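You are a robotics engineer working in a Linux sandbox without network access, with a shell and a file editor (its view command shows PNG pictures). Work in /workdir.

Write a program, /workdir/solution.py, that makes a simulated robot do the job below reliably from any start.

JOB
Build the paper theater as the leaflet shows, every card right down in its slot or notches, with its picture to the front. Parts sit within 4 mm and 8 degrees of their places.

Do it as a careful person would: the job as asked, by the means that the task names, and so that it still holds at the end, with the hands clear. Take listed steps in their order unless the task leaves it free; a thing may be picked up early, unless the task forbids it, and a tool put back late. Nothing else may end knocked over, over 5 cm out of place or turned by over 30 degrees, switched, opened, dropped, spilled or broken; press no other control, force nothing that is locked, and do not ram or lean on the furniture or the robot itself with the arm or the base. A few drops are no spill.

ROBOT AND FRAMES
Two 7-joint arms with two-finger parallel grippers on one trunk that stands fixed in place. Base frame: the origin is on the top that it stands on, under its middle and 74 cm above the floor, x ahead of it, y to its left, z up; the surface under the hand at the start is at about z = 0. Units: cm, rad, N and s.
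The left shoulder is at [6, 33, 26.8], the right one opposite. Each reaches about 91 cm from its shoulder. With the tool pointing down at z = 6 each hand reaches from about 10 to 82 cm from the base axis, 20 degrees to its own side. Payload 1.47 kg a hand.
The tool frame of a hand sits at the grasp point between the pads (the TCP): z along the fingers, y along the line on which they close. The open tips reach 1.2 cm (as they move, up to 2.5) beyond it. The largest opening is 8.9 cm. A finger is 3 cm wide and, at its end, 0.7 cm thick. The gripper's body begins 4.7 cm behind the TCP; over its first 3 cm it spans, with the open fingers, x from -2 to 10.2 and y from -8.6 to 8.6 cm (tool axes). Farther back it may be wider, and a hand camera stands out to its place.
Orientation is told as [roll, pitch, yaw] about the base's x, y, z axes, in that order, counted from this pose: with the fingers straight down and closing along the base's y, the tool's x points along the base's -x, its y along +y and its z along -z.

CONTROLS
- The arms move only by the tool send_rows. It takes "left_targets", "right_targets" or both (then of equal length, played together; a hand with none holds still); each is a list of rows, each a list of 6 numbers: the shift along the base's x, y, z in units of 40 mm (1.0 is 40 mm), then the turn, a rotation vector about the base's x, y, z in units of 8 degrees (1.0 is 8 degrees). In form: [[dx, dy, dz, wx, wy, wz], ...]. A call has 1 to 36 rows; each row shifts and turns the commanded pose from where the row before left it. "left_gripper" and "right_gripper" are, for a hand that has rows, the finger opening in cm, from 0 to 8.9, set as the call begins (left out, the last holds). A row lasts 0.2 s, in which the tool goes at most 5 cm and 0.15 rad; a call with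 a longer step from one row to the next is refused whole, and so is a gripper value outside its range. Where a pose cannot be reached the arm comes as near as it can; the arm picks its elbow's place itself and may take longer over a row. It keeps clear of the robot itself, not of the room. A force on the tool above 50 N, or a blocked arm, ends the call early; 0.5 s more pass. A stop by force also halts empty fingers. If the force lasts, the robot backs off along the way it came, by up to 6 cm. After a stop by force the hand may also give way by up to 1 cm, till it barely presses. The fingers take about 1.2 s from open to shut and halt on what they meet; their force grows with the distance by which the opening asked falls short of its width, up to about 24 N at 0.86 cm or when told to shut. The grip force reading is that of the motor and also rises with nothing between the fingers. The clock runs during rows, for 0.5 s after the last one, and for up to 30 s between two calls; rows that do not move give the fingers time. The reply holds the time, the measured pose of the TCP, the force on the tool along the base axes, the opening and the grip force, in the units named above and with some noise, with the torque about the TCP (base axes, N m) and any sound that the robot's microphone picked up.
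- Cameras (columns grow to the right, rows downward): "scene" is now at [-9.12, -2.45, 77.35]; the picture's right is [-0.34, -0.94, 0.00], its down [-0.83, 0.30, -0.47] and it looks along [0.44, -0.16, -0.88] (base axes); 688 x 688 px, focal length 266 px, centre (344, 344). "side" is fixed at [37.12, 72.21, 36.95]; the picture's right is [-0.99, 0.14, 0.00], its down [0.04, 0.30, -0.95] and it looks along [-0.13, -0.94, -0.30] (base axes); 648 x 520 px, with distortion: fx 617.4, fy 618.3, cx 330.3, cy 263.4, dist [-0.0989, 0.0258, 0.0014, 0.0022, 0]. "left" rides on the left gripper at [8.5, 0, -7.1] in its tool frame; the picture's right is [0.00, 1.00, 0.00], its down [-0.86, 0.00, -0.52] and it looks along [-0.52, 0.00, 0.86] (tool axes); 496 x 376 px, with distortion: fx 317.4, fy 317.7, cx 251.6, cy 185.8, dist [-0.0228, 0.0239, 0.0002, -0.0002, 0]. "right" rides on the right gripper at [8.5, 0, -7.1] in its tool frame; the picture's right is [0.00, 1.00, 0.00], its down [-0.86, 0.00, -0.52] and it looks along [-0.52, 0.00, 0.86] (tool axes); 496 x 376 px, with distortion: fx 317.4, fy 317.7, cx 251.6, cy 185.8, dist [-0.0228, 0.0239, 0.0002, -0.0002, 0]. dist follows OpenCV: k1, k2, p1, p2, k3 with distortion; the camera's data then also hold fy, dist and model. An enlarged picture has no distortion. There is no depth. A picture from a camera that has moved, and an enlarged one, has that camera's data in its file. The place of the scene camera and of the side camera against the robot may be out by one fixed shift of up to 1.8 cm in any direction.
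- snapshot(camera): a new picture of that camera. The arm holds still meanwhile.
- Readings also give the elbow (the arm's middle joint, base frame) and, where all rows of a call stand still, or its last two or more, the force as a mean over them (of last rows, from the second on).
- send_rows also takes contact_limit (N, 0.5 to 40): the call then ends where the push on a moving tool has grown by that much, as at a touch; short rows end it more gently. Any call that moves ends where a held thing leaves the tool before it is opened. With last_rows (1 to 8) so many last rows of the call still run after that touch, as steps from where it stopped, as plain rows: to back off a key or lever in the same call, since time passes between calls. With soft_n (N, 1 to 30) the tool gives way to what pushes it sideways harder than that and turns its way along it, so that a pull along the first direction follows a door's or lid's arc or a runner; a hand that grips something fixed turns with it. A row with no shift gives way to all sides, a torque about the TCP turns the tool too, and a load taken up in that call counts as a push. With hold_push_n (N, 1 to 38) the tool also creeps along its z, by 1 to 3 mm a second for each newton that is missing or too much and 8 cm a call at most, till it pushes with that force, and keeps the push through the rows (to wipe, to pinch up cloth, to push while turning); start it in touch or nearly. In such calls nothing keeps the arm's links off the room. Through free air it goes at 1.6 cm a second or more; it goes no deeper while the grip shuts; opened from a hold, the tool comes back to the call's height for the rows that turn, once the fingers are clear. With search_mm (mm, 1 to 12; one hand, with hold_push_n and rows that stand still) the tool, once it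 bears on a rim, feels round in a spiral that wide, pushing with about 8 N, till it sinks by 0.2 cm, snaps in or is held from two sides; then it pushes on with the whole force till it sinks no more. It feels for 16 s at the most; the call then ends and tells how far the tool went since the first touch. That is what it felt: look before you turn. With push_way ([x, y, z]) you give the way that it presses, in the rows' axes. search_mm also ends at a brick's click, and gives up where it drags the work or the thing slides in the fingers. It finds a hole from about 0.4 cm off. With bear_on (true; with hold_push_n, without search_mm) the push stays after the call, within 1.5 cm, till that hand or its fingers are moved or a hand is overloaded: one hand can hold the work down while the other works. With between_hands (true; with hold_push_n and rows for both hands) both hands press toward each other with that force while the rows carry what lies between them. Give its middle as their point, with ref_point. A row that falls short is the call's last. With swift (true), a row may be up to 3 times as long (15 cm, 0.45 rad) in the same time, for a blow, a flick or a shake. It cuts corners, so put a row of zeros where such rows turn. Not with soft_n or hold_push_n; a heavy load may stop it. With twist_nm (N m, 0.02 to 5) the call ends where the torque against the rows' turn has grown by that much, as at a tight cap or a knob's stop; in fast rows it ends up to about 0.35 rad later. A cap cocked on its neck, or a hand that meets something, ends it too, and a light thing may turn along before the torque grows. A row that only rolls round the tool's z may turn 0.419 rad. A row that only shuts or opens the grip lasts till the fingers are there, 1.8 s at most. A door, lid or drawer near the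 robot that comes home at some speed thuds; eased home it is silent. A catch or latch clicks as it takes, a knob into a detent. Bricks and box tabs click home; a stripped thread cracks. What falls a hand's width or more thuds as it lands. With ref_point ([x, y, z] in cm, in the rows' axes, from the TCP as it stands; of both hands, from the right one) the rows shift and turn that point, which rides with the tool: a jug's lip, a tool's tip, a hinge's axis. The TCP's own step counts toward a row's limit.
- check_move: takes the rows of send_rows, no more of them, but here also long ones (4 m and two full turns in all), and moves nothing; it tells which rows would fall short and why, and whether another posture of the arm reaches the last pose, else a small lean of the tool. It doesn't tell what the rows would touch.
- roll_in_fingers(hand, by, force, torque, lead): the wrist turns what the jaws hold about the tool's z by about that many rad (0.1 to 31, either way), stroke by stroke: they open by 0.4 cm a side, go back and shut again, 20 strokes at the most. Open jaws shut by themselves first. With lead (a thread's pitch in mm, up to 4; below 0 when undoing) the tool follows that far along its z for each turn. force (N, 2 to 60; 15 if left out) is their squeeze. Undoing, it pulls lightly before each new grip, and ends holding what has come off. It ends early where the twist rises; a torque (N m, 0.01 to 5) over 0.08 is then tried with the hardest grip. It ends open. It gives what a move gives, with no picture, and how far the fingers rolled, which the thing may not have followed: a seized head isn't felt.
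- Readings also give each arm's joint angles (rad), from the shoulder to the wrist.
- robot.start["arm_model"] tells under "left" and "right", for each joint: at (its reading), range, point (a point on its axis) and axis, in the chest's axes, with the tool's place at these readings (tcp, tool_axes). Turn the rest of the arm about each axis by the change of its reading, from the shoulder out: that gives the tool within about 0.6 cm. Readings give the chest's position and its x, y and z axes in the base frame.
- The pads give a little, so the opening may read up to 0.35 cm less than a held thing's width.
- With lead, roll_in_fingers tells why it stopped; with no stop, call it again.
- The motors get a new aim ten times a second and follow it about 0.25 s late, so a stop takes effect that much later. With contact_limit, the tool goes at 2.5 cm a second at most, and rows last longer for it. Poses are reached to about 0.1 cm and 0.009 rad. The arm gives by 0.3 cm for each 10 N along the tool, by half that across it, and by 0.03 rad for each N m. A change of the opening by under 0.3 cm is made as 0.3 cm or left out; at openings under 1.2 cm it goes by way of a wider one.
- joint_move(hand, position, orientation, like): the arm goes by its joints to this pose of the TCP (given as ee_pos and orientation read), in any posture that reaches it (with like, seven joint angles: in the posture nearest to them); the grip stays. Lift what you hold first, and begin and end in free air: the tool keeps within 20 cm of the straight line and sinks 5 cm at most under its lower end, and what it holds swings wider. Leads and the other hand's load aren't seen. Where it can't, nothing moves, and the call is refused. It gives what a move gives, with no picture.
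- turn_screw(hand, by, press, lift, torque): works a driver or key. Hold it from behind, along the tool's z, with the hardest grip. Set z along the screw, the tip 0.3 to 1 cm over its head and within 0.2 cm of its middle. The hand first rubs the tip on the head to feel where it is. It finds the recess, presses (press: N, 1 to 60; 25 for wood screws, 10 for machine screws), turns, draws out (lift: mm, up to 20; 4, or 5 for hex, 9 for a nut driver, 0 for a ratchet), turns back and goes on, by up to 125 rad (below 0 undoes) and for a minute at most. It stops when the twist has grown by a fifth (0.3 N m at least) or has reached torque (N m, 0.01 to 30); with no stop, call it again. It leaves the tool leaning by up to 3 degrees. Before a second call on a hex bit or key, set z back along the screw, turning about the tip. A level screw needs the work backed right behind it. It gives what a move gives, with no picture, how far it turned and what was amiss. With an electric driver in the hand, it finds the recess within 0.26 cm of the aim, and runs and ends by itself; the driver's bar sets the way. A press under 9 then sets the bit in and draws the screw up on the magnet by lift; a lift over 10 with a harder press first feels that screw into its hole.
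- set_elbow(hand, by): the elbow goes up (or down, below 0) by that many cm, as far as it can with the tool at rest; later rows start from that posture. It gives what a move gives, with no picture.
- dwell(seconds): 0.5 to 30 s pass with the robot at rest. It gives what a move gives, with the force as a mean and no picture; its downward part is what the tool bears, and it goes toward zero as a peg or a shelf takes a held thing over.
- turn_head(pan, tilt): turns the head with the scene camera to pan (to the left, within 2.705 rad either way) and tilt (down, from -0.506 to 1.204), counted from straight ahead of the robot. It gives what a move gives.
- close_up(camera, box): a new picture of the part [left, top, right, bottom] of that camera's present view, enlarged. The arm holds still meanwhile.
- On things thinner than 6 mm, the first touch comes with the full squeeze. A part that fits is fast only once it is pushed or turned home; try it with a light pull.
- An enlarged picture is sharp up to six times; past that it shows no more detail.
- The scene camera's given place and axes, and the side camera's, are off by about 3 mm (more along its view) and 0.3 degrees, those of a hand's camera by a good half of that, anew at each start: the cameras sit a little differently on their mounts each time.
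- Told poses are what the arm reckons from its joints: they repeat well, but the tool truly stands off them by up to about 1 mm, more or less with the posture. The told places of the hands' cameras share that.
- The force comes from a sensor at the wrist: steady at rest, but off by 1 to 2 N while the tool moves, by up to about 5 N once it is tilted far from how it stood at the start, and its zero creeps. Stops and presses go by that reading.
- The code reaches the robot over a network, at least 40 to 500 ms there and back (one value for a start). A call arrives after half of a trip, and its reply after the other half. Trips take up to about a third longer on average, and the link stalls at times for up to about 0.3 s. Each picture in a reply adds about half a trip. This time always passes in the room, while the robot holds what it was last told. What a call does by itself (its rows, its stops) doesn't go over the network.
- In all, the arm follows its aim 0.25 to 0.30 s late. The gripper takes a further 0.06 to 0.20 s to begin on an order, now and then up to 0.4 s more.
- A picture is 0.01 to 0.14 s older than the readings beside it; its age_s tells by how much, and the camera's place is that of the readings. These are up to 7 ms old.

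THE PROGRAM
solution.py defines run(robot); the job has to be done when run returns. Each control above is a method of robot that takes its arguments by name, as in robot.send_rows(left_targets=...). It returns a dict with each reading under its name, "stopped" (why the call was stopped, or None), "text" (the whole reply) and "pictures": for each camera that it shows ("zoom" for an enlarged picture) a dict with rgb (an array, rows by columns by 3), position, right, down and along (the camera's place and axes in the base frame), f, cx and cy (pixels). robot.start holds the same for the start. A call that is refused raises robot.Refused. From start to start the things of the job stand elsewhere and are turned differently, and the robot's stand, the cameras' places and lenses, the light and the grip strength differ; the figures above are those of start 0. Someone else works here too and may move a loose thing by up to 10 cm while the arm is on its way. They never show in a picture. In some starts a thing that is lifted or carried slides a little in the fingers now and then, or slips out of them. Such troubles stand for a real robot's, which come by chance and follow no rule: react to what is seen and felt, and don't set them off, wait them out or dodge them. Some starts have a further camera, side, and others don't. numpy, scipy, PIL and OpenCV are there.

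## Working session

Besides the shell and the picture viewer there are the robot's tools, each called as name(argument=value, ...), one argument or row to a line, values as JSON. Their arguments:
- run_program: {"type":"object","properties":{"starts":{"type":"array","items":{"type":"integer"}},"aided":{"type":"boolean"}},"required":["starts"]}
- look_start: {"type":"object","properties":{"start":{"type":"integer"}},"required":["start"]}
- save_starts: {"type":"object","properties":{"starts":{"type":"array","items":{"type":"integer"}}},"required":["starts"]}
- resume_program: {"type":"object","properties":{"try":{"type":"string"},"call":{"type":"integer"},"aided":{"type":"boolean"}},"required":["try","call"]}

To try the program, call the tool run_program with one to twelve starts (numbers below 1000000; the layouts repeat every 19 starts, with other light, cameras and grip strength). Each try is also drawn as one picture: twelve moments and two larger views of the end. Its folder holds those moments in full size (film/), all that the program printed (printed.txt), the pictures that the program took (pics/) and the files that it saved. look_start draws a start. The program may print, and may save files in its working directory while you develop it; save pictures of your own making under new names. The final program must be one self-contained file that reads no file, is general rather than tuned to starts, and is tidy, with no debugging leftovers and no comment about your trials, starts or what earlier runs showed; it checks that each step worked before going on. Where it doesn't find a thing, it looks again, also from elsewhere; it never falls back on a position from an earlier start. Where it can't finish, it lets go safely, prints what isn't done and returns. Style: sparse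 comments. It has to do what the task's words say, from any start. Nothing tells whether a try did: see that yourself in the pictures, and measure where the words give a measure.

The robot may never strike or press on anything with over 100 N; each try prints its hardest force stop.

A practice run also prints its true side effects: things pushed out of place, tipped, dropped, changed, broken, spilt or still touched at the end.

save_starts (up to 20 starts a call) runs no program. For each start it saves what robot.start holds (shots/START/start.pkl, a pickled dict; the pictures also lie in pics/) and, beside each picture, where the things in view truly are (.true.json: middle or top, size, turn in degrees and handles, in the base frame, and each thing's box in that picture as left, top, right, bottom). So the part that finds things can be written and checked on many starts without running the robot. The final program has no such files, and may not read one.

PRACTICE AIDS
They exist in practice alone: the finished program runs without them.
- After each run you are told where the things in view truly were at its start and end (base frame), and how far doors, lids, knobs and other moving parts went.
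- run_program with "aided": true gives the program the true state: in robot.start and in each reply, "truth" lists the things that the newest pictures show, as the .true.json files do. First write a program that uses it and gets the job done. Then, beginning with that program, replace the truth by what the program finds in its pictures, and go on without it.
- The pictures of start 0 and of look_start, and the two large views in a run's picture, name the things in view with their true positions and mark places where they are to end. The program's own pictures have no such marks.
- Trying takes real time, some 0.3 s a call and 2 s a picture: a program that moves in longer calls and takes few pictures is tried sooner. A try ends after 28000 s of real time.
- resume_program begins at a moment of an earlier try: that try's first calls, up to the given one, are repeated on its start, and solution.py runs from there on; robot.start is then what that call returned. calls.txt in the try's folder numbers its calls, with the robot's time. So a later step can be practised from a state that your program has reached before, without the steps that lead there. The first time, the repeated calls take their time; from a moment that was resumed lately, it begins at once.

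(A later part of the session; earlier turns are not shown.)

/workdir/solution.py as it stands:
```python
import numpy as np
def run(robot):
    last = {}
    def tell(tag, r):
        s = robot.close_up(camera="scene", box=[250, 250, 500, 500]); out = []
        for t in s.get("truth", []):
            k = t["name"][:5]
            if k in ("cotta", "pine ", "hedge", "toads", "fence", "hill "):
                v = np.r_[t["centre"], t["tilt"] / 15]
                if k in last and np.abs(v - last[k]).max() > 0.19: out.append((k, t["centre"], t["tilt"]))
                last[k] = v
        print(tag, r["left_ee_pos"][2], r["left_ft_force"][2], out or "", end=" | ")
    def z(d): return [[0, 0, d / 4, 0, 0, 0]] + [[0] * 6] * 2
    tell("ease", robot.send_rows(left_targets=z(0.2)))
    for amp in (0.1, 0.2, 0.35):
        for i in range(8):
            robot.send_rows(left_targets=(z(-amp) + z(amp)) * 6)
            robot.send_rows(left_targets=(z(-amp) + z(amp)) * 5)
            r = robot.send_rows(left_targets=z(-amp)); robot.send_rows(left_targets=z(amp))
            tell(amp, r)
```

```bash
cd /workdir; ls; ls src dev bak; wc -l src/*; cat src/e_job.py
```

```text
bak
dev
keep
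pics
runs
shots
solution.py
src
start0
bak:
src_v10
src_v11
src_v12
src_v13
src_v3
src_v4
src_v5
src_v6
src_v7
src_v8
src_v9

dev:
an.py
brief.sh
calls.py
cards.pkl
cards_rect.py
cards_rect2.py
chk46.py
ds.py
ed.py
fake.py
feedstat.py
keep.py
kin0.py
kin1.py
layouts.py
lib0.py
mk.py
mont.py
p1.py
p2.py
p3.py
r_find.sh
ref.pkl
rl.py
seq.py
sl.sh
slots.py
t_band.py
t_bias.py
t_cmd.py
t_cock.py
t_cock2.py
t_cock3.py
t_cock4.py
t_edge.py
t_face.py
t_fg.py
t_find.py
t_fing.py
t_fing0.py
t_fing2.py
t_glob.py
t_hb.py
t_head.py
t_held.py
t_insp.py
t_insp2.py
t_jm.py
t_plan.py
t_reach.py
t_reach2.py
t_ref.py
t_res.py
t_rim.py
t_route.py
t_salv.py
t_search.py
t_see.py
t_show.py
t_show2.py
t_verd.py
t_wedge.py
tr.sh
track.py
ul.py
v_look.py
v_show.py
wrap.py
x_data.py
x_drop.py
x_fric.py
x_fric2.py
x_insp.py
x_jm.py
x_jm2.py
x_lift.py
x_pics.py
x_probe.py
x_shove.py
x_soft.py
x_step.py
x_top.py

src:
a_kit.py
b_arm.py
c_vision.py
c_vision2.py
c_vision3.py
d_rig.py
e_job.py
   333 src/a_kit.py
   360 src/b_arm.py
   377 src/c_vision.py
   289 src/c_vision2.py
   366 src/c_vision3.py
   123 src/d_rig.py
   705 src/e_job.py
  2553 total


# ---------------------------------------------------------------- getting about

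class Mover:
    """Moves the arms, one at a time, and keeps track of the card that one of them carries."""

    def __init__(self, robot):
        self.rig = Rig(robot)
        self.base, self.holders, self.cards = make_kit()
        self.boards = [self.base, *self.holders]
        self.planner = Planner(robot.start, self.base, self.cards)
        self.hand, self.card, self.hold = None, None, None
        self.trail = []

    def load(self, hand):
        """Points of the card that a hand carries, in its tool frame."""
        if self.card is not None and hand == self.hand:
            return apply(self.hold, self.card.points[::5])
        return None

    def note_place(self, card, pose):
        self.trail = [apply(pose, card.centre) * (1, 1, 0), *self.trail[:1]]

    def check_grip(self):
        self.note_place(self.card, self.rig.tool(self.hand) @ self.hold)
        if self.rig.opening(self.hand) < 0.12:
            self.card.berth, self.card = None, None
            raise Trouble("the card has slipped out of the fingers")

    def clear_upward(self, hand):
        """Lifts a hand, and what it holds, above the cards."""
        lowest = self.planner.gaps(hand, self.rig.joints(hand)[None], self.load(hand))[2][0]
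        if lowest < CRUISE - 2:
            self.rig.rise(hand, CRUISE - lowest)

    def swing(self, hand, posture, halvings=2):
        """Goes by the joints; a refused move is halved, and in the end gone in a straight line."""
        pose = self.planner.arms[hand].tool_poses(posture[None])[0]
        try:
            return self.rig.swing(hand, pose, posture)
        except Trouble:
            if not halvings:
                return self.rig.line(hand, [pose])
            return all(self.swing(hand, q, halvings - 1) for q in ((self.rig.joints(hand) + posture) / 2, posture))

    def travel(self, hand, posture):
        if np.abs(self.rig.joints(hand) - posture).max() < 0.03:
            return
        self.clear_upward(hand)
        load = self.load(hand)
        carried = knuckles(self.rig.opening(hand)) if load is None else load
        for q in self.planner.route(hand, self.rig.joints(hand), posture, carried):
            arrived = self.swing(hand, q)
            if load is not None:
                self.check_grip()
            if not (arrived or self.rig.felt_a_drop() and self.swing(hand, q)):
                raise OutOfReach(f"the {hand} arm was stopped on its way")

    def park(self, *hands):
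        for hand in hands:
            if np.abs(self.rig.joints(hand) - PARKED).max() > 0.3:
                self.travel(hand, PARKED)

    def go(self, hand, station):
        self.park(other_hand(hand))
        self.travel(hand, station.posture)

    def descend(self, hand, pose, plumb=0.4):
        """Goes down to a pose in free air; after a plumb stretch the arm's error is steady and can be allowed for."""
        for _ in range(2):
            if self.rig.line(hand, [shift(z=plumb) @ pose, pose], 0.5, 5, rest=1):
                self.rig.aim[hand] = self.rig.tool(hand)
                return
            self.rig.rise(hand, 0.5)
        raise Trouble("the hand met something on its way down")


# ---------------------------------------------------------------- looking

TABLE = ((30, -5), (24, 58))
BALL = 1.15 * np.vstack([np.eye(3), -np.eye(3), corners((-0.58, 0.58) * 3)])
PALE_FACED = ("fence",)
INSPECTION = (((50, 90, 130), 15), ((90, 270), -12))
# Bearings from which to look for a fallen card, and how sure of its pose one must be to stop after them.
HUNT_ROUNDS = (((90, 270), 1.3), ((0, 180), 1.05), ((45, 135, 270), 0.9), ((90, 225, 315), 0.75))


class Surveyor(Mover):
    """Finds the boards, the cameras' errors and fallen cards."""

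    def __init__(self, robot):
        super().__init__(robot)
        self.mount_error = {hand: np.eye(4) for hand in HANDS}
        self.head_error = {hand: np.eye(4) for hand in HANDS}
        self.overview = None

    def standing(self):
        return [card for card in self.cards if card.berth]

    def cards_on(self, board):
        return [(card, card.berth.local) for card in self.standing() if card.berth.board is board]

    def own_view(self, hand):
        """A hand camera's picture, without what the fingers and their card hide."""
        view, tool = self.rig.snapshot(hand), self.rig.tool(hand)
        view.pose = view.pose @ self.mount_error[hand]
        solids = hand_solids(tool, self.rig.opening(hand), 14)
        if self.load(hand) is not None:
            solids += card_solids(self.card, tool @ self.hold, lean=0)
        return view.behind(solids)

    def head_view(self, points, hand):
        """An enlarged picture from the head, placed as a hand's readings have it."""
        view = self.rig.close_up(apply(inverse(self.head_error[hand]), points))
        view.pose = self.head_error[hand] @ view.pose
        return view

    def table_view(self, points):
        """A picture from the head without what the arms hide."""
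        spheres = np.vstack([arm.spheres(self.rig.joints(hand)[None])[0] for hand, arm in self.planner.arms.items()])
        return self.head_view(points, HANDS[0]).behind([centre + radius * BALL for *centre, radius in spheres])

    def search(self, view, board):
        """Looks for a board in a picture: anywhere at first, later round its last place."""
        last, cards = board.pose, self.cards_on(board)
        guesses = list(board_guesses(view, board, *(TABLE if last is None else (last[:2, 3], (13, 13))), 3))
        fits = []
        for guess in guesses + ([] if last is None else [last]):
            for _ in range(3):
                guess = guess @ turn(z=np.pi)
                if last is not None and abs(wrap(yaw_of(guess) - yaw_of(last))) > 1.2:
                    continue
                fit = fit_board(view, board, guess, cards, 2)
                guess = levelled(fit.pose) if fit.quality > 0.65 else guess
                is_good = fit.quality > 0.65 + 8 / (fit.count + 1)
                if is_good and (last is not None or self.is_known_by_its_cards(view, fit, cards)):
                    fits.append(fit)
        if fits:
            ranks = [fit.quality + fit.count / 500 - 0.4 * is_a_slot_off(view, board, fit.pose, cards) for fit in fits]
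            board.pose, board.just_found = levelled(fits[np.argmax(ranks)].pose), True
        return bool(fits)

    @staticmethod
    def is_known_by_its_cards(view, fit, cards):
        if not cards:
            return fit.quality > 0.8 and fit.count > 70
        card, local = max(cards, key=lambda item: item[0].height)
        share, in_sight = max(tint_share(view, card, fit.pose @ local @ turn(x=lean)) for lean in (-0.06, 0, 0.06))
        return share > 0.35 and in_sight > 0.6

    def lookouts(self, near):
        """Pictures of the table, from the head and then from the hands."""
        for x, y in near:
            yield self.table_view(corners((x - 24, x + 24, y - 30, y + 30, 0, 2)))
        for x, y in near:
            for hand in sorted(HANDS, key=lambda hand: -y * self.planner.arms[hand].side):
                poses = [shift(x, y, 36) @ turn(z=deg(yaw)) @ shift(-12) @ TOOL_DOWN for yaw in (0, 60, -60, 180)]
                try:
                    self.go(hand, self.planner.best_station(hand, poses))
                except OutOfReach:
                    continue
                if self.load(hand) is None:
                    self.rig.fingers(hand, WIDE_OPEN)
                yield self.own_view(hand)

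    def find(self, *boards):
        self.park(*HANDS)
        near = [board.pose[:2, 3] for board in boards if board.pose is not None]
        missing = list(boards)
        for view in self.lookouts(near or [(30, -5), (30, 25), (28, -38)]):
            missing = [board for board in missing if not self.search(view, board)]
            if not missing:
                return
        raise NotFound(f"the {missing[0].name} was not found")

    def find_again(self, board):
        """A board that turns out to have stayed put keeps its pose, even if the next looks at it are poor."""
        last = board.pose
        self.find(board)
        if are_close(last, board.pose, 0.4, 0.025):
            board.pose, board.vouched_for = last, True

    def check_boards(self):
        """Looks from the head whether the boards still stand where they did."""
        self.park(*HANDS)
        view = self.table_view(np.vstack([apply(board.pose, corners((-11, 11, -9, 9, 0, 0))) for board in self.boards]))
        for board in self.boards:
            if fit_board(view, board, board.pose, self.cards_on(board), 0).quality < 0.55:
                with contextlib.suppress(Trouble):
                    self.find_again(board)

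    def look(self, hand, board):
        """Takes a board's pose anew from the hand above it."""
        view, last = self.own_view(hand), board.pose
        for reach in (0, 1.5):
            fit = fit_board(view, board, last, self.cards_on(board), reach)
            if fit.quality > (0.7 if board.just_found or not reach else 0.85) and fit.count > 10:
                board.pose, board.just_found = levelled(fit.pose), False
                return
        if not board.vouched_for:
            raise Moved(board)

    def calibrate_mount(self, hand):
        """Turns the hand above the bare base, which shows how its camera truly sits."""
        base = self.base
        x, y = base.pose[:2, 3]
        poses = [shift(max(x, 20), y, 22) @ turn(z=yaw) @ TOOL_DOWN for yaw in np.radians([0, 90, 180, 270])]
        posture = self.planner.best_station(hand, poses).posture
        self.park(other_hand(hand))
        self.rig.fingers(hand, WIDE_OPEN)
        views = []
        for roll in (-2.3, -0.77, 0.77, 2.3):
            self.travel(hand, np.r_[posture[:6], roll])
            self.rig.pause(hand)
            views.append(self.own_view(hand))
        for view in views[::-1]:
            fits = [fit_board(view, base, base.pose @ turn(z=yaw), [], 3) for yaw in (0, np.pi)]
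            error, fit = camera_fix(views, base, levelled(max(fits, key=lambda fit: fit.quality).pose))
            if fit.quality > 0.8:
                self.mount_error[hand], base.pose = self.mount_error[hand] @ error, fit.pose
                return
        raise Moved(base)

    def base_from_head(self):
        """Where the head camera, as it is told to sit, sees the bare base."""
        self.park(*HANDS)
        view = self.rig.close_up(apply(self.base.pose, corners((-14, 14, -11, 11, 0, 2))))
        fit = fit_board(view, self.base, self.base.pose, [], 3)
        for _ in range(3):
            fit = refine(view, fit.pose, board_edges(self.base, view.eye(fit.pose)), WOOD, (1, 1, 1, 1e-3, 1e-3, 0.01))
        if fit.quality < 0.7:
            raise Moved(self.base)
        return fit.pose

    def calibrate(self, hand):
        """Ties a hand's camera and the head camera to that hand's readings."""
        before = self.base_from_head()
        self.calibrate_mount(hand)
        after = self.base_from_head()
        if norm(after[:2, 3] - before[:2, 3]) > 0.3 or norm(rotvec(inverse(before) @ after)) > 0.02:
            raise Moved(self.base)
        self.head_error[hand] = self.base.pose @ inverse(after)
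        return True

    def sighting(self, view, middle, viewer=None):
        spheres = [MAST_SPHERES]
        for hand, arm in self.planner.arms.items():
            spheres.append(arm.spheres(self.rig.joints(hand)[None])[0, (arm.links < 6) | (hand != viewer)])
        return Sighting(view, self.boards, self.standing(), np.vstack(spheres) + (0, 0, 0, 1.2), middle)

    def survey(self):
        """Takes the view of the whole table, by which other things are later told from a fallen card."""
        self.find(*self.holders)
        self.overview = self.sighting(self.head_view(corners((-10, 55, -55, 50, 0, 0)), HANDS[0]), np.array([25, 0, 0]))
        return True

    def nearer_hand(self, place):
        return min(HANDS, key=lambda hand: norm(self.planner.arms[hand].points[0] - place))

    def hand_sightings(self, hand, aim, bearings, slant=15):
        """Sightings of a place along bearings that count from the slots of the nearest board."""
        yaw = yaw_of(min(self.boards, key=lambda board: norm(board.pose[:3, 3] - aim)).pose)
        self.rig.fingers(hand, WIDE_OPEN)
        for bearing in bearings:
            station = self.planner.view_station(hand, aim, yaw + deg(bearing), deg(slant))
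            if station.posture is not None:
                with contextlib.suppress(OutOfReach):
                    self.go(hand, station)
                    self.rig.pause(hand)
                    yield self.sighting(self.own_view(hand), aim, hand)

    def astray(self):
        """Looks at the theater from the front and from above; gives the cards that are not right down, and how."""
        self.check_boards()
        middle = apply(self.base.pose, (0, 0, 5))
        hand, marks = self.nearer_hand(middle), {card: [] for card in self.cards if card.home}
        for bearings, slant in INSPECTION:
            for sighting in self.hand_sightings(hand, middle, bearings, slant):
                fit = fit_board(sighting.view, self.base, self.base.pose, self.cards_on(self.base), 0)
                if fit.quality > 0.65:
                    self.base.pose = levelled(fit.pose)
                    for card in marks:
                        others = [other for other in self.standing() if other is not card]
                        marks[card].append(rim_marks(sighting.view, card, others))
        found = []
        for card in filter(marks.get, marks):
            shown, in_sight = sum(marks[card])
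            shares = shown / (in_sight + 5)
            if in_sight[0] > 12 and shares[0] < max(shares.max() - 0.06, 0 if card.name in PALE_FACED else 0.17):
< truncated lines 414-508 >
...nd(plan)
            card.berth = None
            raise
        self.lift((0, 0, berth.depth + 0.7))

    def show(self):
        """Holds the card up to the head camera, if need be both ways round, to see how it sits in the fingers."""
        hand, card = self.hand, self.card
        ends = [self.rig.joints(hand)] + ([self.plan.landing.station.posture] if self.plan.landing.berth else [])
        margin = 7 if self.tried.misses % 2 else 3.5
        around = corners((-card.half_width - margin, card.half_width + margin, 0, 0, -margin, card.height + margin))
        stations = self.planner.show_stations(hand, self.load(hand))
        for station in sorted(stations, key=lambda station: norm(station.posture - ends).sum()):
            self.go(hand, station)
            self.rig.pause(hand)
            self.check_grip()
            tool = self.rig.tool(hand)
            view = self.head_view(apply(tool @ self.hold, around), hand)
            tool = fit_finger(view, tool)
            fit = fit_held(view.behind(hand_solids(tool, 0.3)), card, tool, self.hold)
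            if fit.quality > (0.68 if self.tried.misses > 1 else 0.76):
                self.hold = inverse(tool) @ fit.pose
                card.facing_known = True
                return
        raise Trouble("the head camera does not make out the card in the fingers")

    def tool_for(self, pose):
        return pose @ inverse(self.hold)

    def height_above(self, pose):
        """How far the held card is above a pose."""
        return (inverse(pose) @ self.rig.tool(self.hand) @ self.hold)[2, 3]

    def slant(self, berth):
        """How a card leans as it enters: a long foot goes in by one corner, and the slot guides the rest."""
        if not berth.is_slot or self.card.half_foot < 5:
            return np.eye(4)
        corner = math.copysign(self.card.half_foot, apply(inverse(self.hold), (1, 0, 0))[0])
        return shift(corner) @ turn(y=0.4 / corner) @ shift(-corner)

    def push(self, path, limit, goal, enough):
        """Pushes the card along a path, again after a stop while that gains ground; gives its height above a goal."""
        above = np.inf
        while True:
            through = self.rig.line(self.hand, [self.tool_for(pose) for pose in path], 0.12, limit)
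            self.check_grip()
            before, above, path = above, self.height_above(goal), path[-1:]
            if through or not enough < above < before - 0.05:
                return above

    def feed_in(self, berth, goal, early):
        """Pushes the card to a goal; where it lands on a rim, lifts it and tries a little aside."""
        slant, rim = self.slant(berth), berth.depth - early
        inward, entry = (0.1 if early else 0.35) * np.sign(slant[2, 0]), max(rim - 0.55, 0.1)
        felt_rim = rim
        for aside in SLOT_TRIES if berth.is_slot else NOTCH_TRIES:
            aim = goal @ shift(*aside)
            path = [aim @ shift(inward, 0, rim + 0.6) @ slant, aim @ shift(z=0 if early else -0.3)]
            if any(aside):
                self.descend(self.hand, shift(z=0.2) @ self.tool_for(path[0]), 0.3)
            if inward:
                corner = self.push([path[0], aim @ shift(inward, 0, entry) @ slant], 3.5, goal @ slant, entry + 0.15)
                path[:1] = aim @ shift(z=entry) @ slant, aim @ shift(z=max(rim - 0.9, 0))
            if not inward or corner < rim - 0.2:
                above = self.push(path, 8, goal, 0.15 if early else 0.25)
                if above < min(0.7, felt_rim - 0.25):
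                    return above
                felt_rim = np.clip(above, felt_rim, rim + 0.12)
            above = self.height_above(goal)
            self.rig.rise(self.hand, max(rim + 1.1 + slant[2, 3] - above, 0.5), 0.5)
            if above > rim + slant[2, 3] + 0.45:
                raise Trouble("the card has slid in the fingers")
        raise Trouble("the card does not go in")

    def place(self, landing):
        hand, card, berth, release = self.hand, self.card, landing.berth, landing.release
        self.go(hand, landing.station)
        self.rig.pause(hand)
        self.check_grip()
        self.look(hand, berth.board)
        early = release[2, 3]
        self.descend(hand, self.tool_for(berth.pose @ release @ shift(z=berth.depth - early + 1.2) @ self.slant(berth)))
        self.look(hand, berth.board)
        above = early + self.feed_in(berth, berth.pose @ release, early)
        self.rig.fingers(hand, RELEASE_OPENING)
        pushed_squarely = abs(inverse(self.hold)[0, 3]) < 5
        card.berth, card.home, self.card = berth, berth in card.seats and abs(above) < 0.25 and pushed_squarely, None
        self.rig.rise(hand, 3, 0.6)
        self.clear_upward(hand)

    def press_home(self, card):
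        """Presses on a card's top with shut fingertips, and feels whether it is right down."""
        hand, tool, station = self.planner.press_plan(card, {hand: self.rig.joints(hand) for hand in HANDS})
        self.rig.fingers(hand, 0)
        self.go(hand, station)
        self.look(hand, card.berth.board)
        self.tried.presses += 1
        touching = card.berth.pose @ tool
        cocked, card.stance = (card.berth.pose @ card.stance @ tool - touching)[:3, 3], np.eye(4)
        self.rig.line(hand, [shift(*cocked[:2], card.berth.depth + 0.6) @ touching], 0.5, 5, rest=1)
        if norm(cocked[:2]) > 0.1:
            # Friction would lock a cocked card, unless the fingertips go along with its top.
            self.rig.line(hand, [shift(*cocked) @ shift(z=0.1) @ touching, touching], 0.12, 6)
        for force in (4, 10):
            self.rig.line(hand, [shift(z=-0.6) @ touching], 0.12, force)
            above = self.rig.tool(hand)[2, 3] - touching[2, 3]
            if above < 0.2:
                break
        self.rig.rise(hand, 2, 0.6)
        self.clear_upward(hand)
        if abs(above) > SEATED:
            self.note_place(card, card.berth.pose)
            card.berth = None
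            raise Trouble("the card is not right down in its place")
        card.home = True
        return above

    def lay_down(self):
        """Lays the held card flat on the table."""
        hand, terrain = self.hand, Terrain(self.boards, self.standing(), [self.overview])
        station = laying_station(self.planner, terrain, self.card, hand, self.hold)
        self.go(hand, station)
        self.rig.line(hand, [station.low], 0.5, 4)
        self.check_grip()
        self.rig.fingers(hand, 3)
        self.card = None
        self.rig.line(hand, [self.rig.aim[hand] @ shift(z=-7)], 1)
        self.clear_upward(hand)

    def put_down(self, card):
        """Sets the held card in its seat; if it does not go in as it is held, in a holder, or else on the table."""
        seats = card.seats if self.tried.misses < 2 else []
        rests = card.rests if self.tried.misses < 4 else []
        landing = self.planner.landing(card, self.hand, self.hold, seats, rests)
        if landing.berth is not self.plan.landing.berth:
            self.tried.plans.append(self.plan)
        if landing.berth:
            self.place(landing)
        else:
            self.lay_down()

    def berth_at(self, card, pose):
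        """The seat or the holder's slot in which a card stands upright at this pose, if any."""
        for seat in card.seats:
            if card.mismatch(pose, seat.pose) < (1.2 if self.tried.presses < 2 else 0.35) and self.tried.presses < 4:
                return seat
        origin = self.tried.origin
        for holder in self.holders:
            local = inverse(holder.pose) @ pose
            for _, v, _ in holder.slots:
                places = [shift(local[0, 3], v, 0.5) @ turn(z=yaw) for yaw in (0, np.pi)]
                for place in sorted(places, key=lambda place: place[0, 0] * -origin.local[0, 0]):
                    if card.mismatch(local, place) < 0.4 + 0.04 * card.height:
                        return Berth(holder, place, origin.depth)
        return None

    def seize(self, card, grasp, way_out):
        """Moves the open fingers over the edge of a fallen card, and lifts it."""
        self.plan = plan = grasp.plan
        hand = plan.hand
        self.tried.tools.append((hand, grasp.tool))
        self.rig.fingers(hand, grasp.opening)
        self.go(hand, plan.pick)
        self.descend(hand, plan.pick.low)
        if not self.rig.line(hand, [grasp.tool], 0.3, 4):
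            self.rig.aim[hand] = self.rig.tool(hand)
            self.rig.line(hand, [self.rig.aim[hand] @ shift(z=-0.12)])
        short = (inverse(self.rig.tool(hand)) @ grasp.tool)[2, 3]
        if not self.shut_on(card, hand, shift(z=short) @ plan.hold, grasp.opening):
            self.rig.line(hand, [plan.pick.low], 0.5)
            raise Trouble("the fingers did not close on the fallen card")
        self.lift(way_out)

    def drag(self, slide):
        """Slides a lying card along with the fingertips; gives the motion that they made."""
        hand, first = slide.hand, slide.tools[0]
        self.tried.tools.append((hand, first))
        self.rig.fingers(hand, 0)
        self.go(hand, slide.station)
        self.descend(hand, shift(z=2) @ first)
        if not self.rig.line(hand, [shift(z=-1.5) @ first], 0.2, 6):
            self.rig.wipe(hand, slide.tools, slide.bears_down)
        motion = self.rig.tool(hand) @ inverse(first)
        self.rig.rise(hand, 2, 0.5)
        self.clear_upward(hand)
        return motion

    def recover(self, card):
        """Finds a lost card, and takes it up or gets it to where it can be taken."""
        pose, sightings = self.locate(card, self.tried.poses)
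        self.tried.poses.append(pose)
        self.trail = []
        self.note_place(card, pose)
        card.berth = self.berth_at(card, pose)
        if card.berth:
            card.facing_known &= card.berth in card.seats or are_close(card.berth.pose, self.tried.origin.pose, 3, 0.1)
            return
        card.facing_known = False
        terrain = Terrain(self.boards, self.standing(), [self.overview, *sightings], apply(pose, card.fine))
        salvage = Salvage(self.planner, card, pose, terrain, self.tried.tools)
        grasp = salvage.grasp()
        is_easy = grasp.plan and grasp.plan.landing.berth and grasp.cost - grasp.plan.landing.cost < 11
        slide = None if is_easy else salvage.slide()
        if slide:
            self.note_place(card, self.drag(slide) @ pose)
        elif grasp.plan:
            self.seize(card, grasp, salvage.way_out(grasp.tool))
        else:
            self.tried.dead_ends += 1
            raise (Trouble if self.tried.dead_ends < 6 else GivenUp)(f"no hand gets at the fallen {card.name}")

    def advance(self, card):
        """Takes a card a stage nearer home from wherever it has got to; tells whether it is there."""
        if self.card is None and card.berth is None:
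            self.recover(card)
        elif self.card is None and card.berth in card.seats:
            self.press_home(card)
        else:
            try:
                if self.card is None:
                    self.pick(card)
                if self.tried.misses < 5:
                    self.show()
                self.put_down(card)
            except Moved:
                raise
            except Trouble as trouble:
                self.tried.misses += 1
                if isinstance(trouble, OutOfReach):
                    self.tried.plans.append(self.plan)
                raise
        return card.home

    def persist(self, step, *arguments):
        """Repeats a step until it tells that it is through."""
        last, moved, vain_searches = "it took too many attempts", None, 0
        for _ in range(ATTEMPTS):
            try:
                for board in self.boards:
                    board.vouched_for = False
                if moved:
                    self.find_again(moved)
                    moved = None
                if step(*arguments):
                    return
            except Moved as trouble:
                moved = trouble.board
            except Trouble as trouble:
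                last = str(trouble)
                vain_searches += isinstance(trouble, NotFound)
                if vain_searches > 4:
                    break
        raise GivenUp(last)

    def prepare(self):
        self.park(*HANDS)
        self.rig.face_the_table()
        self.find(*self.boards)
        for hand in HANDS:
            self.persist(self.calibrate, hand)
        self.persist(self.survey)

    def take_down(self, card):
        """Takes a card back from the theater to its holder."""
        seats, card.seats, card.home = card.seats, card.rests, False
        try:
            self.bring_home(card)
        finally:
            card.seats, card.home = seats, False

    def bring_home(self, card):
        self.tried = Record(card)
        self.persist(self.advance, card)

    def put_right(self, card):
        """Presses home a card that has been jolted in its seat; if that does not help, it counts as fallen."""
        is_stuck = card.jolts > 2
        for other in self.cards[:self.cards.index(card):-1]:
            if other.home and not other.berth.is_slot and (is_stuck or not list(self.planner.press_tools(card))):
                self.take_down(other)
        self.trail = []
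        self.note_place(card, card.berth.pose)
        seat, card.berth = card.berth, None if is_stuck else card.berth
        try:
            self.bring_home(card)
        except GivenUp:
            if self.card is not None:
                raise
            card.berth, card.jolts = seat, MOST_JOLTS + 1

    def build(self):
        self.prepare()
        while left := [card for card in self.cards if not card.home and card.jolts <= MOST_JOLTS]:
            card = left[0]
            is_jolted = card.berth in card.seats
            (self.put_right if is_jolted else self.bring_home)(card)
            if is_jolted or self.tried.poses or card.name in INSPECTED_AFTER:
                with contextlib.suppress(Trouble):
                    for other, stance in self.astray():
                        other.home, other.stance, other.jolts = False, stance, other.jolts + 1
        if not all(card.home for card in self.cards):
            raise GivenUp("a card has left its place and could not be put back")

    def withdraw(self):
        """Lays down any card that is still held, and takes the hands away."""
        if self.card is not None:
            with contextlib.suppress(Trouble):
                self.lay_down()
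        for hand in HANDS:
            with contextlib.suppress(Trouble):
                self.park(hand)


def run(robot):
    builder = Builder(robot)
    try:
        builder.build()
    except (Trouble, GivenUp) as trouble:
        missing = ", ".join(card.name for card in builder.cards if not card.home)
        print(f"Not finished, because {trouble}. Not in place: {missing}.")
    builder.withdraw()
```

```bash
cd /workdir; cat dev/wrap.py; cat dev/mk.py
```

```text
# ======== development wrapper (not part of the final program)
import pickle, traceback, time, base64
np.set_printoptions(precision=3, suppress=True, linewidth=220)
DEV = dict(cards=None, resume=None, extra=None)
class Proxy:
    def __init__(s, robot):
        s._r = robot; s.start = robot.start; s.Refused = robot.Refused; s.log = []; s.t = 0; s.truth = {}; s.n = 0; s.npic = 0
    def __getattr__(s, name):
        def f(**k):
            s.n += 1
            try: r = getattr(s._r, name)(**k)
            except s.Refused as e:
                print('   REFUSED #%d' % s.n, name, k.get('hand'), np.round(k.get('like', 0), 2), e); s.log.append((s.n, name, k, {'refused': str(e)})); raise
            s.t = r.get('t', s.t)
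            s.npic += len(r.get('pictures') or {})
            slim = {a: b for a, b in r.items() if a != 'pictures'}
            slim['pictures'] = {c: {a: b for a, b in p.items() if a != 'rgb'} for c, p in (r.get('pictures') or {}).items()}
            s.log.append((s.n, name, k, slim))
            if r.get('stopped') and 'as much as was asked' not in r['stopped']: print('   STOP #%d' % s.n, name, r['stopped'][:200])
            for key in r:
                if 'out of reach' in key: print('   SHORT #%d' % s.n, r[key][:150])
                if 'sound' in key or 'hear' in key: print('   SOUND #%d' % s.n, key, r[key])
            return r
        return f
def boards(b): return dict(base=b.base, sky=b.holders[0], arch=b.holders[1])
def fp(p): return '(%.2f %.2f %.2f°)' % (p[0, 3], p[1, 3], math.degrees(yaw_of(p)))
def wrap_method(cls, name, after):
    orig = getattr(cls, name)
    def f(self, *a, **k):
        try: r = orig(self, *a, **k)
        except Exception as e:
            if not hasattr(e, 'told'): e.told = 1; print('   ! #%d %s: %s %s' % (PX.n, name, type(e).__name__, e))
            raise
        if after: after(self, r, *a, **k)
        return r
    setattr(cls, name, f)
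_fit_board, _fit_card, _camera_fix = fit_board, fit_card, camera_fix
LAST = {}; FITS = []
def fit_board(view, board, pose, cards, reach):
    r = _fit_board(view, board, pose, cards, reach); LAST['b'] = (r, inverse(pose) @ r.pose, reach)
    FITS.append(('board', PX.npic, [k for k, b in boards(BD).items() if b is board][0], view.pose, pose, [(c.name, l) for c, l in cards], reach, tuple(r), np.packbits(view.clear))); return r
def fit_card(view, card, pose, *a, **k):
    r = _fit_card(view, card, pose, *a, **k); LAST['c'] = r if LAST.get('cn') != PX.n or r.quality > LAST['c'].quality else LAST['c']; LAST['cn'] = PX.n
    FITS.append(('card', PX.npic, card.name, view.pose, pose, a, k, tuple(r), np.packbits(view.clear))); return r
def camera_fix(*a):
    r = _camera_fix(*a); print('  camera_fix', r[0][:3, 3], rotvec(r[0]) * 1000, fp(r[1].pose), 'q%.2f n%d' % r[1][1:]); return r
def _look(self, r, hand, board, *a, **k):
    f, d, reach = LAST['b']; print('  #%d look %s q%.2f n%d reach %g d%s' % (PX.n, fp(board.pose), f.quality, f.count, reach, fp(d)))
def _show(self, r, *a):
    d = inverse(self.plan.hold) @ self.hold; print('  #%d show q%.2f d' % (PX.n, LAST['c'].quality), d[[0, 2], 3], '%.2f°' % math.degrees(rotvec(d)[1]), 'raw', np.round((inverse(self.rig.tool(self.hand) @ self.plan.hold) @ LAST['c'].pose)[[0, 2], 3], 2))
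def _plan(self, p, card, *a):
    LAST['hold'] = p.hold; t = inverse(p.hold)
    print('== %s #%d t%.0f %s cost %.1f lean %.0f u %.1f' % (card.name, PX.n, PX.t, p.hand, p.cost, math.degrees(math.atan2(-t[0, 2], -t[2, 2])), t[0, 3]))
    STATES[PX.n] = snapshot_state(BD)
STATES = {}
def berth_state(b, c, berth):
    if berth is None: return None
    if berth in c.seats + c.rests: return (c.seats + c.rests).index(berth)
    return (b.boards.index(berth.board), berth.local, berth.depth)
def berth_from(b, c, s):
    return None if s is None else (c.seats + c.rests)[s] if isinstance(s, int) else Berth(b.boards[s[0]], s[1], s[2])
OV = {}
def snapshot_state(b):
    cur = LAST.get('cur', b.cards[0])
    if b.overview is not None and not OV:
        v = b.overview.view
        OV.update(view={k: x for k, x in v.__dict__.items() if k not in ('rgb', 'clear')}, jpg=cv2.imencode('.jpg', v.rgb.astype(np.uint8), [1, 93])[1], boards=[x.pose for x in b.boards], joints={h: b.rig.joints(h) for h in HANDS})
    return pickle.dumps(dict(boards={k: v.pose for k, v in boards(b).items()}, cards=[(berth_state(b, c, c.berth), c.home, c.facing_known) for c in b.cards], mount=b.mount_error, head=b.head_error,
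        trail=b.trail, cur=b.cards.index(cur), origin=berth_state(b, cur, b.tried.origin), headview={k: (v if k not in ('rgb', 'clear') else None) for k, v in b.rig.head.__dict__.items()}))
def restore_state(b, blob):
    d = pickle.loads(base64.b64decode(blob)); OV.update(pickle.loads(base64.b64decode(DEV['ov'])))
    v = View(dict(PX.start['pictures']['scene'], rgb=cv2.imdecode(OV['jpg'], 1))); v.__dict__.update(OV['view'])
    for x, p in zip(b.boards, OV['boards']): x.pose = p
    joints = b.rig.joints; b.rig.joints = lambda h: OV['joints'][h]; b.overview = b.sighting(v, np.array([25, 0, 0])); b.rig.joints = joints
    for k, v in d['boards'].items(): boards(b)[k].pose = v
    for c, (s, home, fk) in zip(b.cards, d['cards']): c.berth, c.home, c.facing_known = berth_from(b, c, s), home, fk
    b.mount_error, b.head_error, b.trail = d['mount'], d['head'], d['trail']
    cur = b.cards[d['cur']]; DEV['first'] = d['cur']; DEV['origin'] = (cur, berth_from(b, cur, d['origin']))
    b.rig.head = View(PX.start['pictures']['scene']); b.rig.head.__dict__.update({k: v for k, v in d['headview'].items() if v is not None})
_line = Rig.line
def line(self, hand, poses, pace=2.5, limit=None, rest=0):
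    r = _line(self, hand, poses, pace, limit, rest)
    if pace < 0.3 or not r:
        hold = BD.hold if BD.card is not None else np.eye(4)
        e = inverse(poses[-1] @ hold) @ self.tool(hand) @ hold
        print('    #%d line %s z%.2f err' % (PX.n, 'ok  ' if r else 'STOP', (self.tool(hand) @ hold)[2, 3]), np.round(e[:3, 3], 2), np.round(rotvec(e) * 1000), 'F', self.state[hand + '_ft_force'], self.opening(hand), limit)
    return r
Rig.line = line
_swing = Rig.swing
def swing(self, hand, pose, posture):
    r = _swing(self, hand, pose, posture); d = self.joints(hand) - posture
    if np.abs(d).max() > 0.4: print('    #%d swing posture off' % PX.n, d)
    return r
Rig.swing = swing
wrap_method(Builder, 'look', _look); wrap_method(Builder, 'show', _show); wrap_method(Planner, 'plan', _plan)
wrap_method(Builder, 'search', lambda s, r, v, b: r and print('  #%d found' % PX.n, b.name, fp(b.pose)))
wrap_method(Builder, 'calibrate', lambda s, r, h: print('  head', h, apply(s.head_error[h], (15, 0, 29)) - (15, 0, 29), rotvec(s.head_error[h]) * 1000))
for _n in ('advance', 'calibrate_mount', 'find'): wrap_method(Builder, _n, None)
wrap_method(Builder, 'feed_in', lambda s, r, *a: print('  fed %.2f' % r))
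wrap_method(Builder, 'press_home', lambda s, r, *a: print('  pressed %.2f' % r))
wrap_method(Planner, 'press_plan', lambda s, r, *a: print('  press with', r[0], 'yaw %.0f cost %.1f' % (math.degrees(yaw_of(inverse(r[1]) @ TOOL_DOWN)), r[2].cost)))
def pose_text(card, p): return 'c(%.1f %.1f %.1f) n%s up%s' % (*apply(p, card.centre), np.round(p[:3, 1], 2), np.round(p[:3, 2], 2))
TRUE = {}
def true_text(card):
    key = 'notched rail' if 'rail' in card.name else card.name; ts = [t for t in BD.rig.state.get('truth', []) if t['name'].startswith(key)]
    return ' '.join('T%s y%.0f t%.0f' % (t['centre'], t['yaw'], t['tilt']) for t in ts)
_verdict = Hunt.verdict
def verdict(self, *a):
    t = time.process_time(); r = _verdict(self, *a)
    print('  #%d verdict n%d r%.2f l%.2f' % (PX.n, len(self.sightings), *r[1:]), pose_text(self.card, r[0]), 'mid', np.round(apply(r[0], (0, 0, self.card.height / 2)), 1), true_text(self.card)); FITS.append(('verdict', PX.npic, self.card.name, r, [s.view.pose for s in self.sightings])); return r
Hunt.verdict = verdict
_recover = Builder.recover
def recover(self, card):
    STATES[PX.n] = snapshot_state(self); print('>> recover %s #%d t%.0f' % (card.name, PX.n, PX.t)); _recover(self, card)
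    if card.berth: print('  berth', card.berth.board.name, fp(card.berth.local), card.facing_known)
Builder.recover = recover
def _grasp(self, g):
    if not g.plan: return print('  no grasp')
    h = inverse(g.plan.hold); print('  grasp %s c%.1f lean %.0f tip(%.1f %.1f) pitch %.0f z%s -> %s' % (g.plan.hand, g.cost, math.degrees(math.atan2(-h[0, 2], -h[2, 2])), *apply(h, (0, 0, TIP))[::2], math.degrees(math.asin((inverse(self.pose) @ g.tool)[1, 2])), np.round(g.tool[:3, 2], 2), g.plan.landing.berth and g.plan.landing.berth.board.name))
wrap_method(Salvage, 'grasp', _grasp)
wrap_method(Salvage, 'slide', lambda s, r: print('  slide', r and '%s c%.1f n%d %s lean %.0f edge %.2f turn %.0f to %s' % (r.hand, r.cost, len(r.tools), 'press' if r.bears_down else 'shove', math.degrees(math.acos(min(1, -r.tools[0][2, 2]))), s.terrain.edge, math.degrees(yaw_of(r.tools[-1] @ inverse(r.tools[0]))), pose_text(s.card, r.tools[-1] @ inverse(r.tools[1 - r.bears_down]) @ s.pose))))
wrap_method(Rig, 'wipe', lambda s, r, h, p, f: print('    #%d wiped err' % PX.n, np.round((s.tool(h) - p[-1])[:3, 3], 2), np.round(rotvec(s.tool(h) @ inverse(p[-1])) * 1000), 'F', s.state[h + '_ft_force']))
wrap_method(Builder, 'lay_down', lambda s, r: print('  #%d laid down' % PX.n, s.trail[0]))
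wrap_method(Builder, 'shut_on', lambda s, r, c, h, *a: s.tried.poses and print('  #%d shut' % PX.n, r, s.rig.opening(h), s.rig.state[h + '_ft_force']))
wrap_method(Builder, 'survey', lambda s, r: print('  edge %.2f' % table_edge(s.overview)))
_pict = shows_a_picture
def shows_a_picture(view, card, pose):
    r = _pict(view, card, pose); print('    picture', r, 'front toward camera', view.eye(pose)[1] < 0); return r
_marks = rim_marks; MARKS = {}
def rim_marks(view, card, others):
    r = _marks(view, card, others); MARKS.setdefault(card.name, []).extend(r); return r
def _astray(self, r):
    print('  #%d inspected' % PX.n, ' '.join('%s %.2f/%d' % (k.split()[0], np.mean(v or [0]), len(v)) for k, v in MARKS.items()), '! ASTRAY %s' % [c.name for c in r] if r else ''); MARKS.clear()
    if r and 'truth' in self.rig.state: report(self.rig.state['truth'], 'NOW')
wrap_method(Builder, 'astray', _astray)
def report(truth, tag='TRUTH'):
    b = [t for t in truth if t['name'] == 'theater base']
    if not b: return print('NO BASE IN TRUTH')
    pose = planar(*b[0]['centre'][:2], deg(b[0]['yaw'])); out = []; bad = 0
    mine = BD.base.pose
    if mine is not None and abs(wrap(yaw_of(mine) - yaw_of(pose))) < deg(0.7) and norm((mine - pose)[:2, 3]) < 0.15: pose = planar(*b[0]['centre'][:2], yaw_of(mine))
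    for c in BD.cards:
        want = apply(c.seats[0].local, (0, 0, c.height / 2)); key = 'notched rail' if 'rail' in c.name else c.name
        ts = [t for t in truth if t['name'].startswith(key)]
        if not ts: out.append(c.name + ' ?'); continue
        t = min(ts, key=lambda t: norm(apply(inverse(pose), t['centre']) - want)); e = apply(inverse(pose), t['centre']) - want
        a = math.degrees(wrap(deg(t['yaw']) - yaw_of(pose @ c.seats[0].local))); a = (a + 90) % 180 - 90 if 'rail' in c.name else a
        ok = norm(e) < 0.4 and abs(a) < 8 and t['tilt'] < 8; bad += not ok
        out.append('%s%s %.2f %.2f %.2f y%.0f t%d' % ('' if ok else 'BAD ', c.name.split()[0], *e, a, t['tilt']))
    print(tag + ' bad=%d:' % bad, ' | '.join(out))
_init = Builder.__init__
def init(self, robot):
    global BD
    _init(self, robot); BD = self
    if DEV['resume']:
        restore_state(self, DEV['resume']); self.prepare = lambda: None
Builder.__init__ = init
_advance = Builder.advance
def advance(self, card):
    if card.home or (DEV['cards'] is not None and self.cards.index(card) not in DEV['cards']): return True
    LAST['cur'] = card
    if DEV.get('origin') and DEV['origin'][0] is card: self.tried.origin = DEV.pop('origin')[1] or self.tried.origin
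    r = _advance(self, card)
    if r and DEV['extra']: DEV['extra'](self, card)
    return r
Builder.advance = advance
_run = run
def run(robot):
    global PX
    PX = Proxy(robot)
    if DEV['resume'] and 'arm_model' not in robot.start: PX.start = {**pickle.loads(base64.b64decode(DEV['start'])), **{k: v for k, v in robot.start.items() if k != 'pictures'}}
    if DEV['resume']: PX.start = dict(PX.start); PX.start['pictures'] = {'scene': dict(rgb=np.zeros((688, 688, 3), np.uint8), right=[1,0,0], down=[0,1,0], along=[0,0,1], position=[0,0,0], f=1, cx=1, cy=1)}
    t0 = time.process_time(); import sys; out = sys.stdout; sys.stdout = open('log.txt', 'w', buffering=1)
    try: _run(PX)
    except Trouble as e: print('GAVE UP', e)
    except Exception: traceback.print_exc(file=__import__('sys').stdout)
    finally:
        try:
            BD.head_view(apply(BD.base.pose, corners((-12, 12, -10, 10, 0, 17))), 'left')
            if 'truth' in BD.rig.state: report(BD.rig.state['truth'])
        except Exception: traceback.print_exc(file=__import__('sys').stdout)
        print('END t%.0f calls %d pics %d cpu %.0f' % (PX.t, PX.n, PX.npic, time.process_time() - t0))
        sys.stdout = out; print(' '.join(l[:60].strip() for l in open('log.txt') if l.startswith(('TRUTH bad', 'Not fin', 'Traceback', 'END')))[:200])
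        pickle.dump(dict(log=PX.log, states=STATES, ov=OV, fits=FITS, start={k: v for k, v in PX.start.items() if k != 'pictures'}), open('log.pkl', 'wb'))
#!/usr/bin/env python3
# mk.py [final] [cards=0,1] [resume=run:call] [extra=file]
import sys,glob,pickle,base64
code=''.join(open(f).read() for f in sorted(glob.glob('/workdir/src/*.py')))
a=dict(x.split('=',1) if '=' in x else (x,1) for x in sys.argv[1:])
if 'final' not in a:
    code+=open('/workdir/dev/wrap.py').read()
    if 'cards' in a: code+="DEV['cards']=[%s]\n"%a['cards']
    if 'resume' in a:
        run,call=a['resume'].split(':'); d=pickle.load(open(f'/workdir/runs/{run}/log.pkl','rb'))
        code+="DEV['resume']=%r\nDEV['start']=%r\n"%(base64.b64encode(d['states'][int(call)]),base64.b64encode(pickle.dumps({k:d['start'][k] for k in ('arm_model',)})))
        code+="DEV['ov']=%r\n"%base64.b64encode(pickle.dumps(d['ov']))
    if 'extra' in a: code+=''.join(open(f).read() for f in a['extra'].split(','))
    if 'py' in a: code+=a['py']+'\n'
compile(code,'solution.py','exec'); open('/workdir/solution.py','w').write(code); print(len(code.splitlines()),'lines')
```

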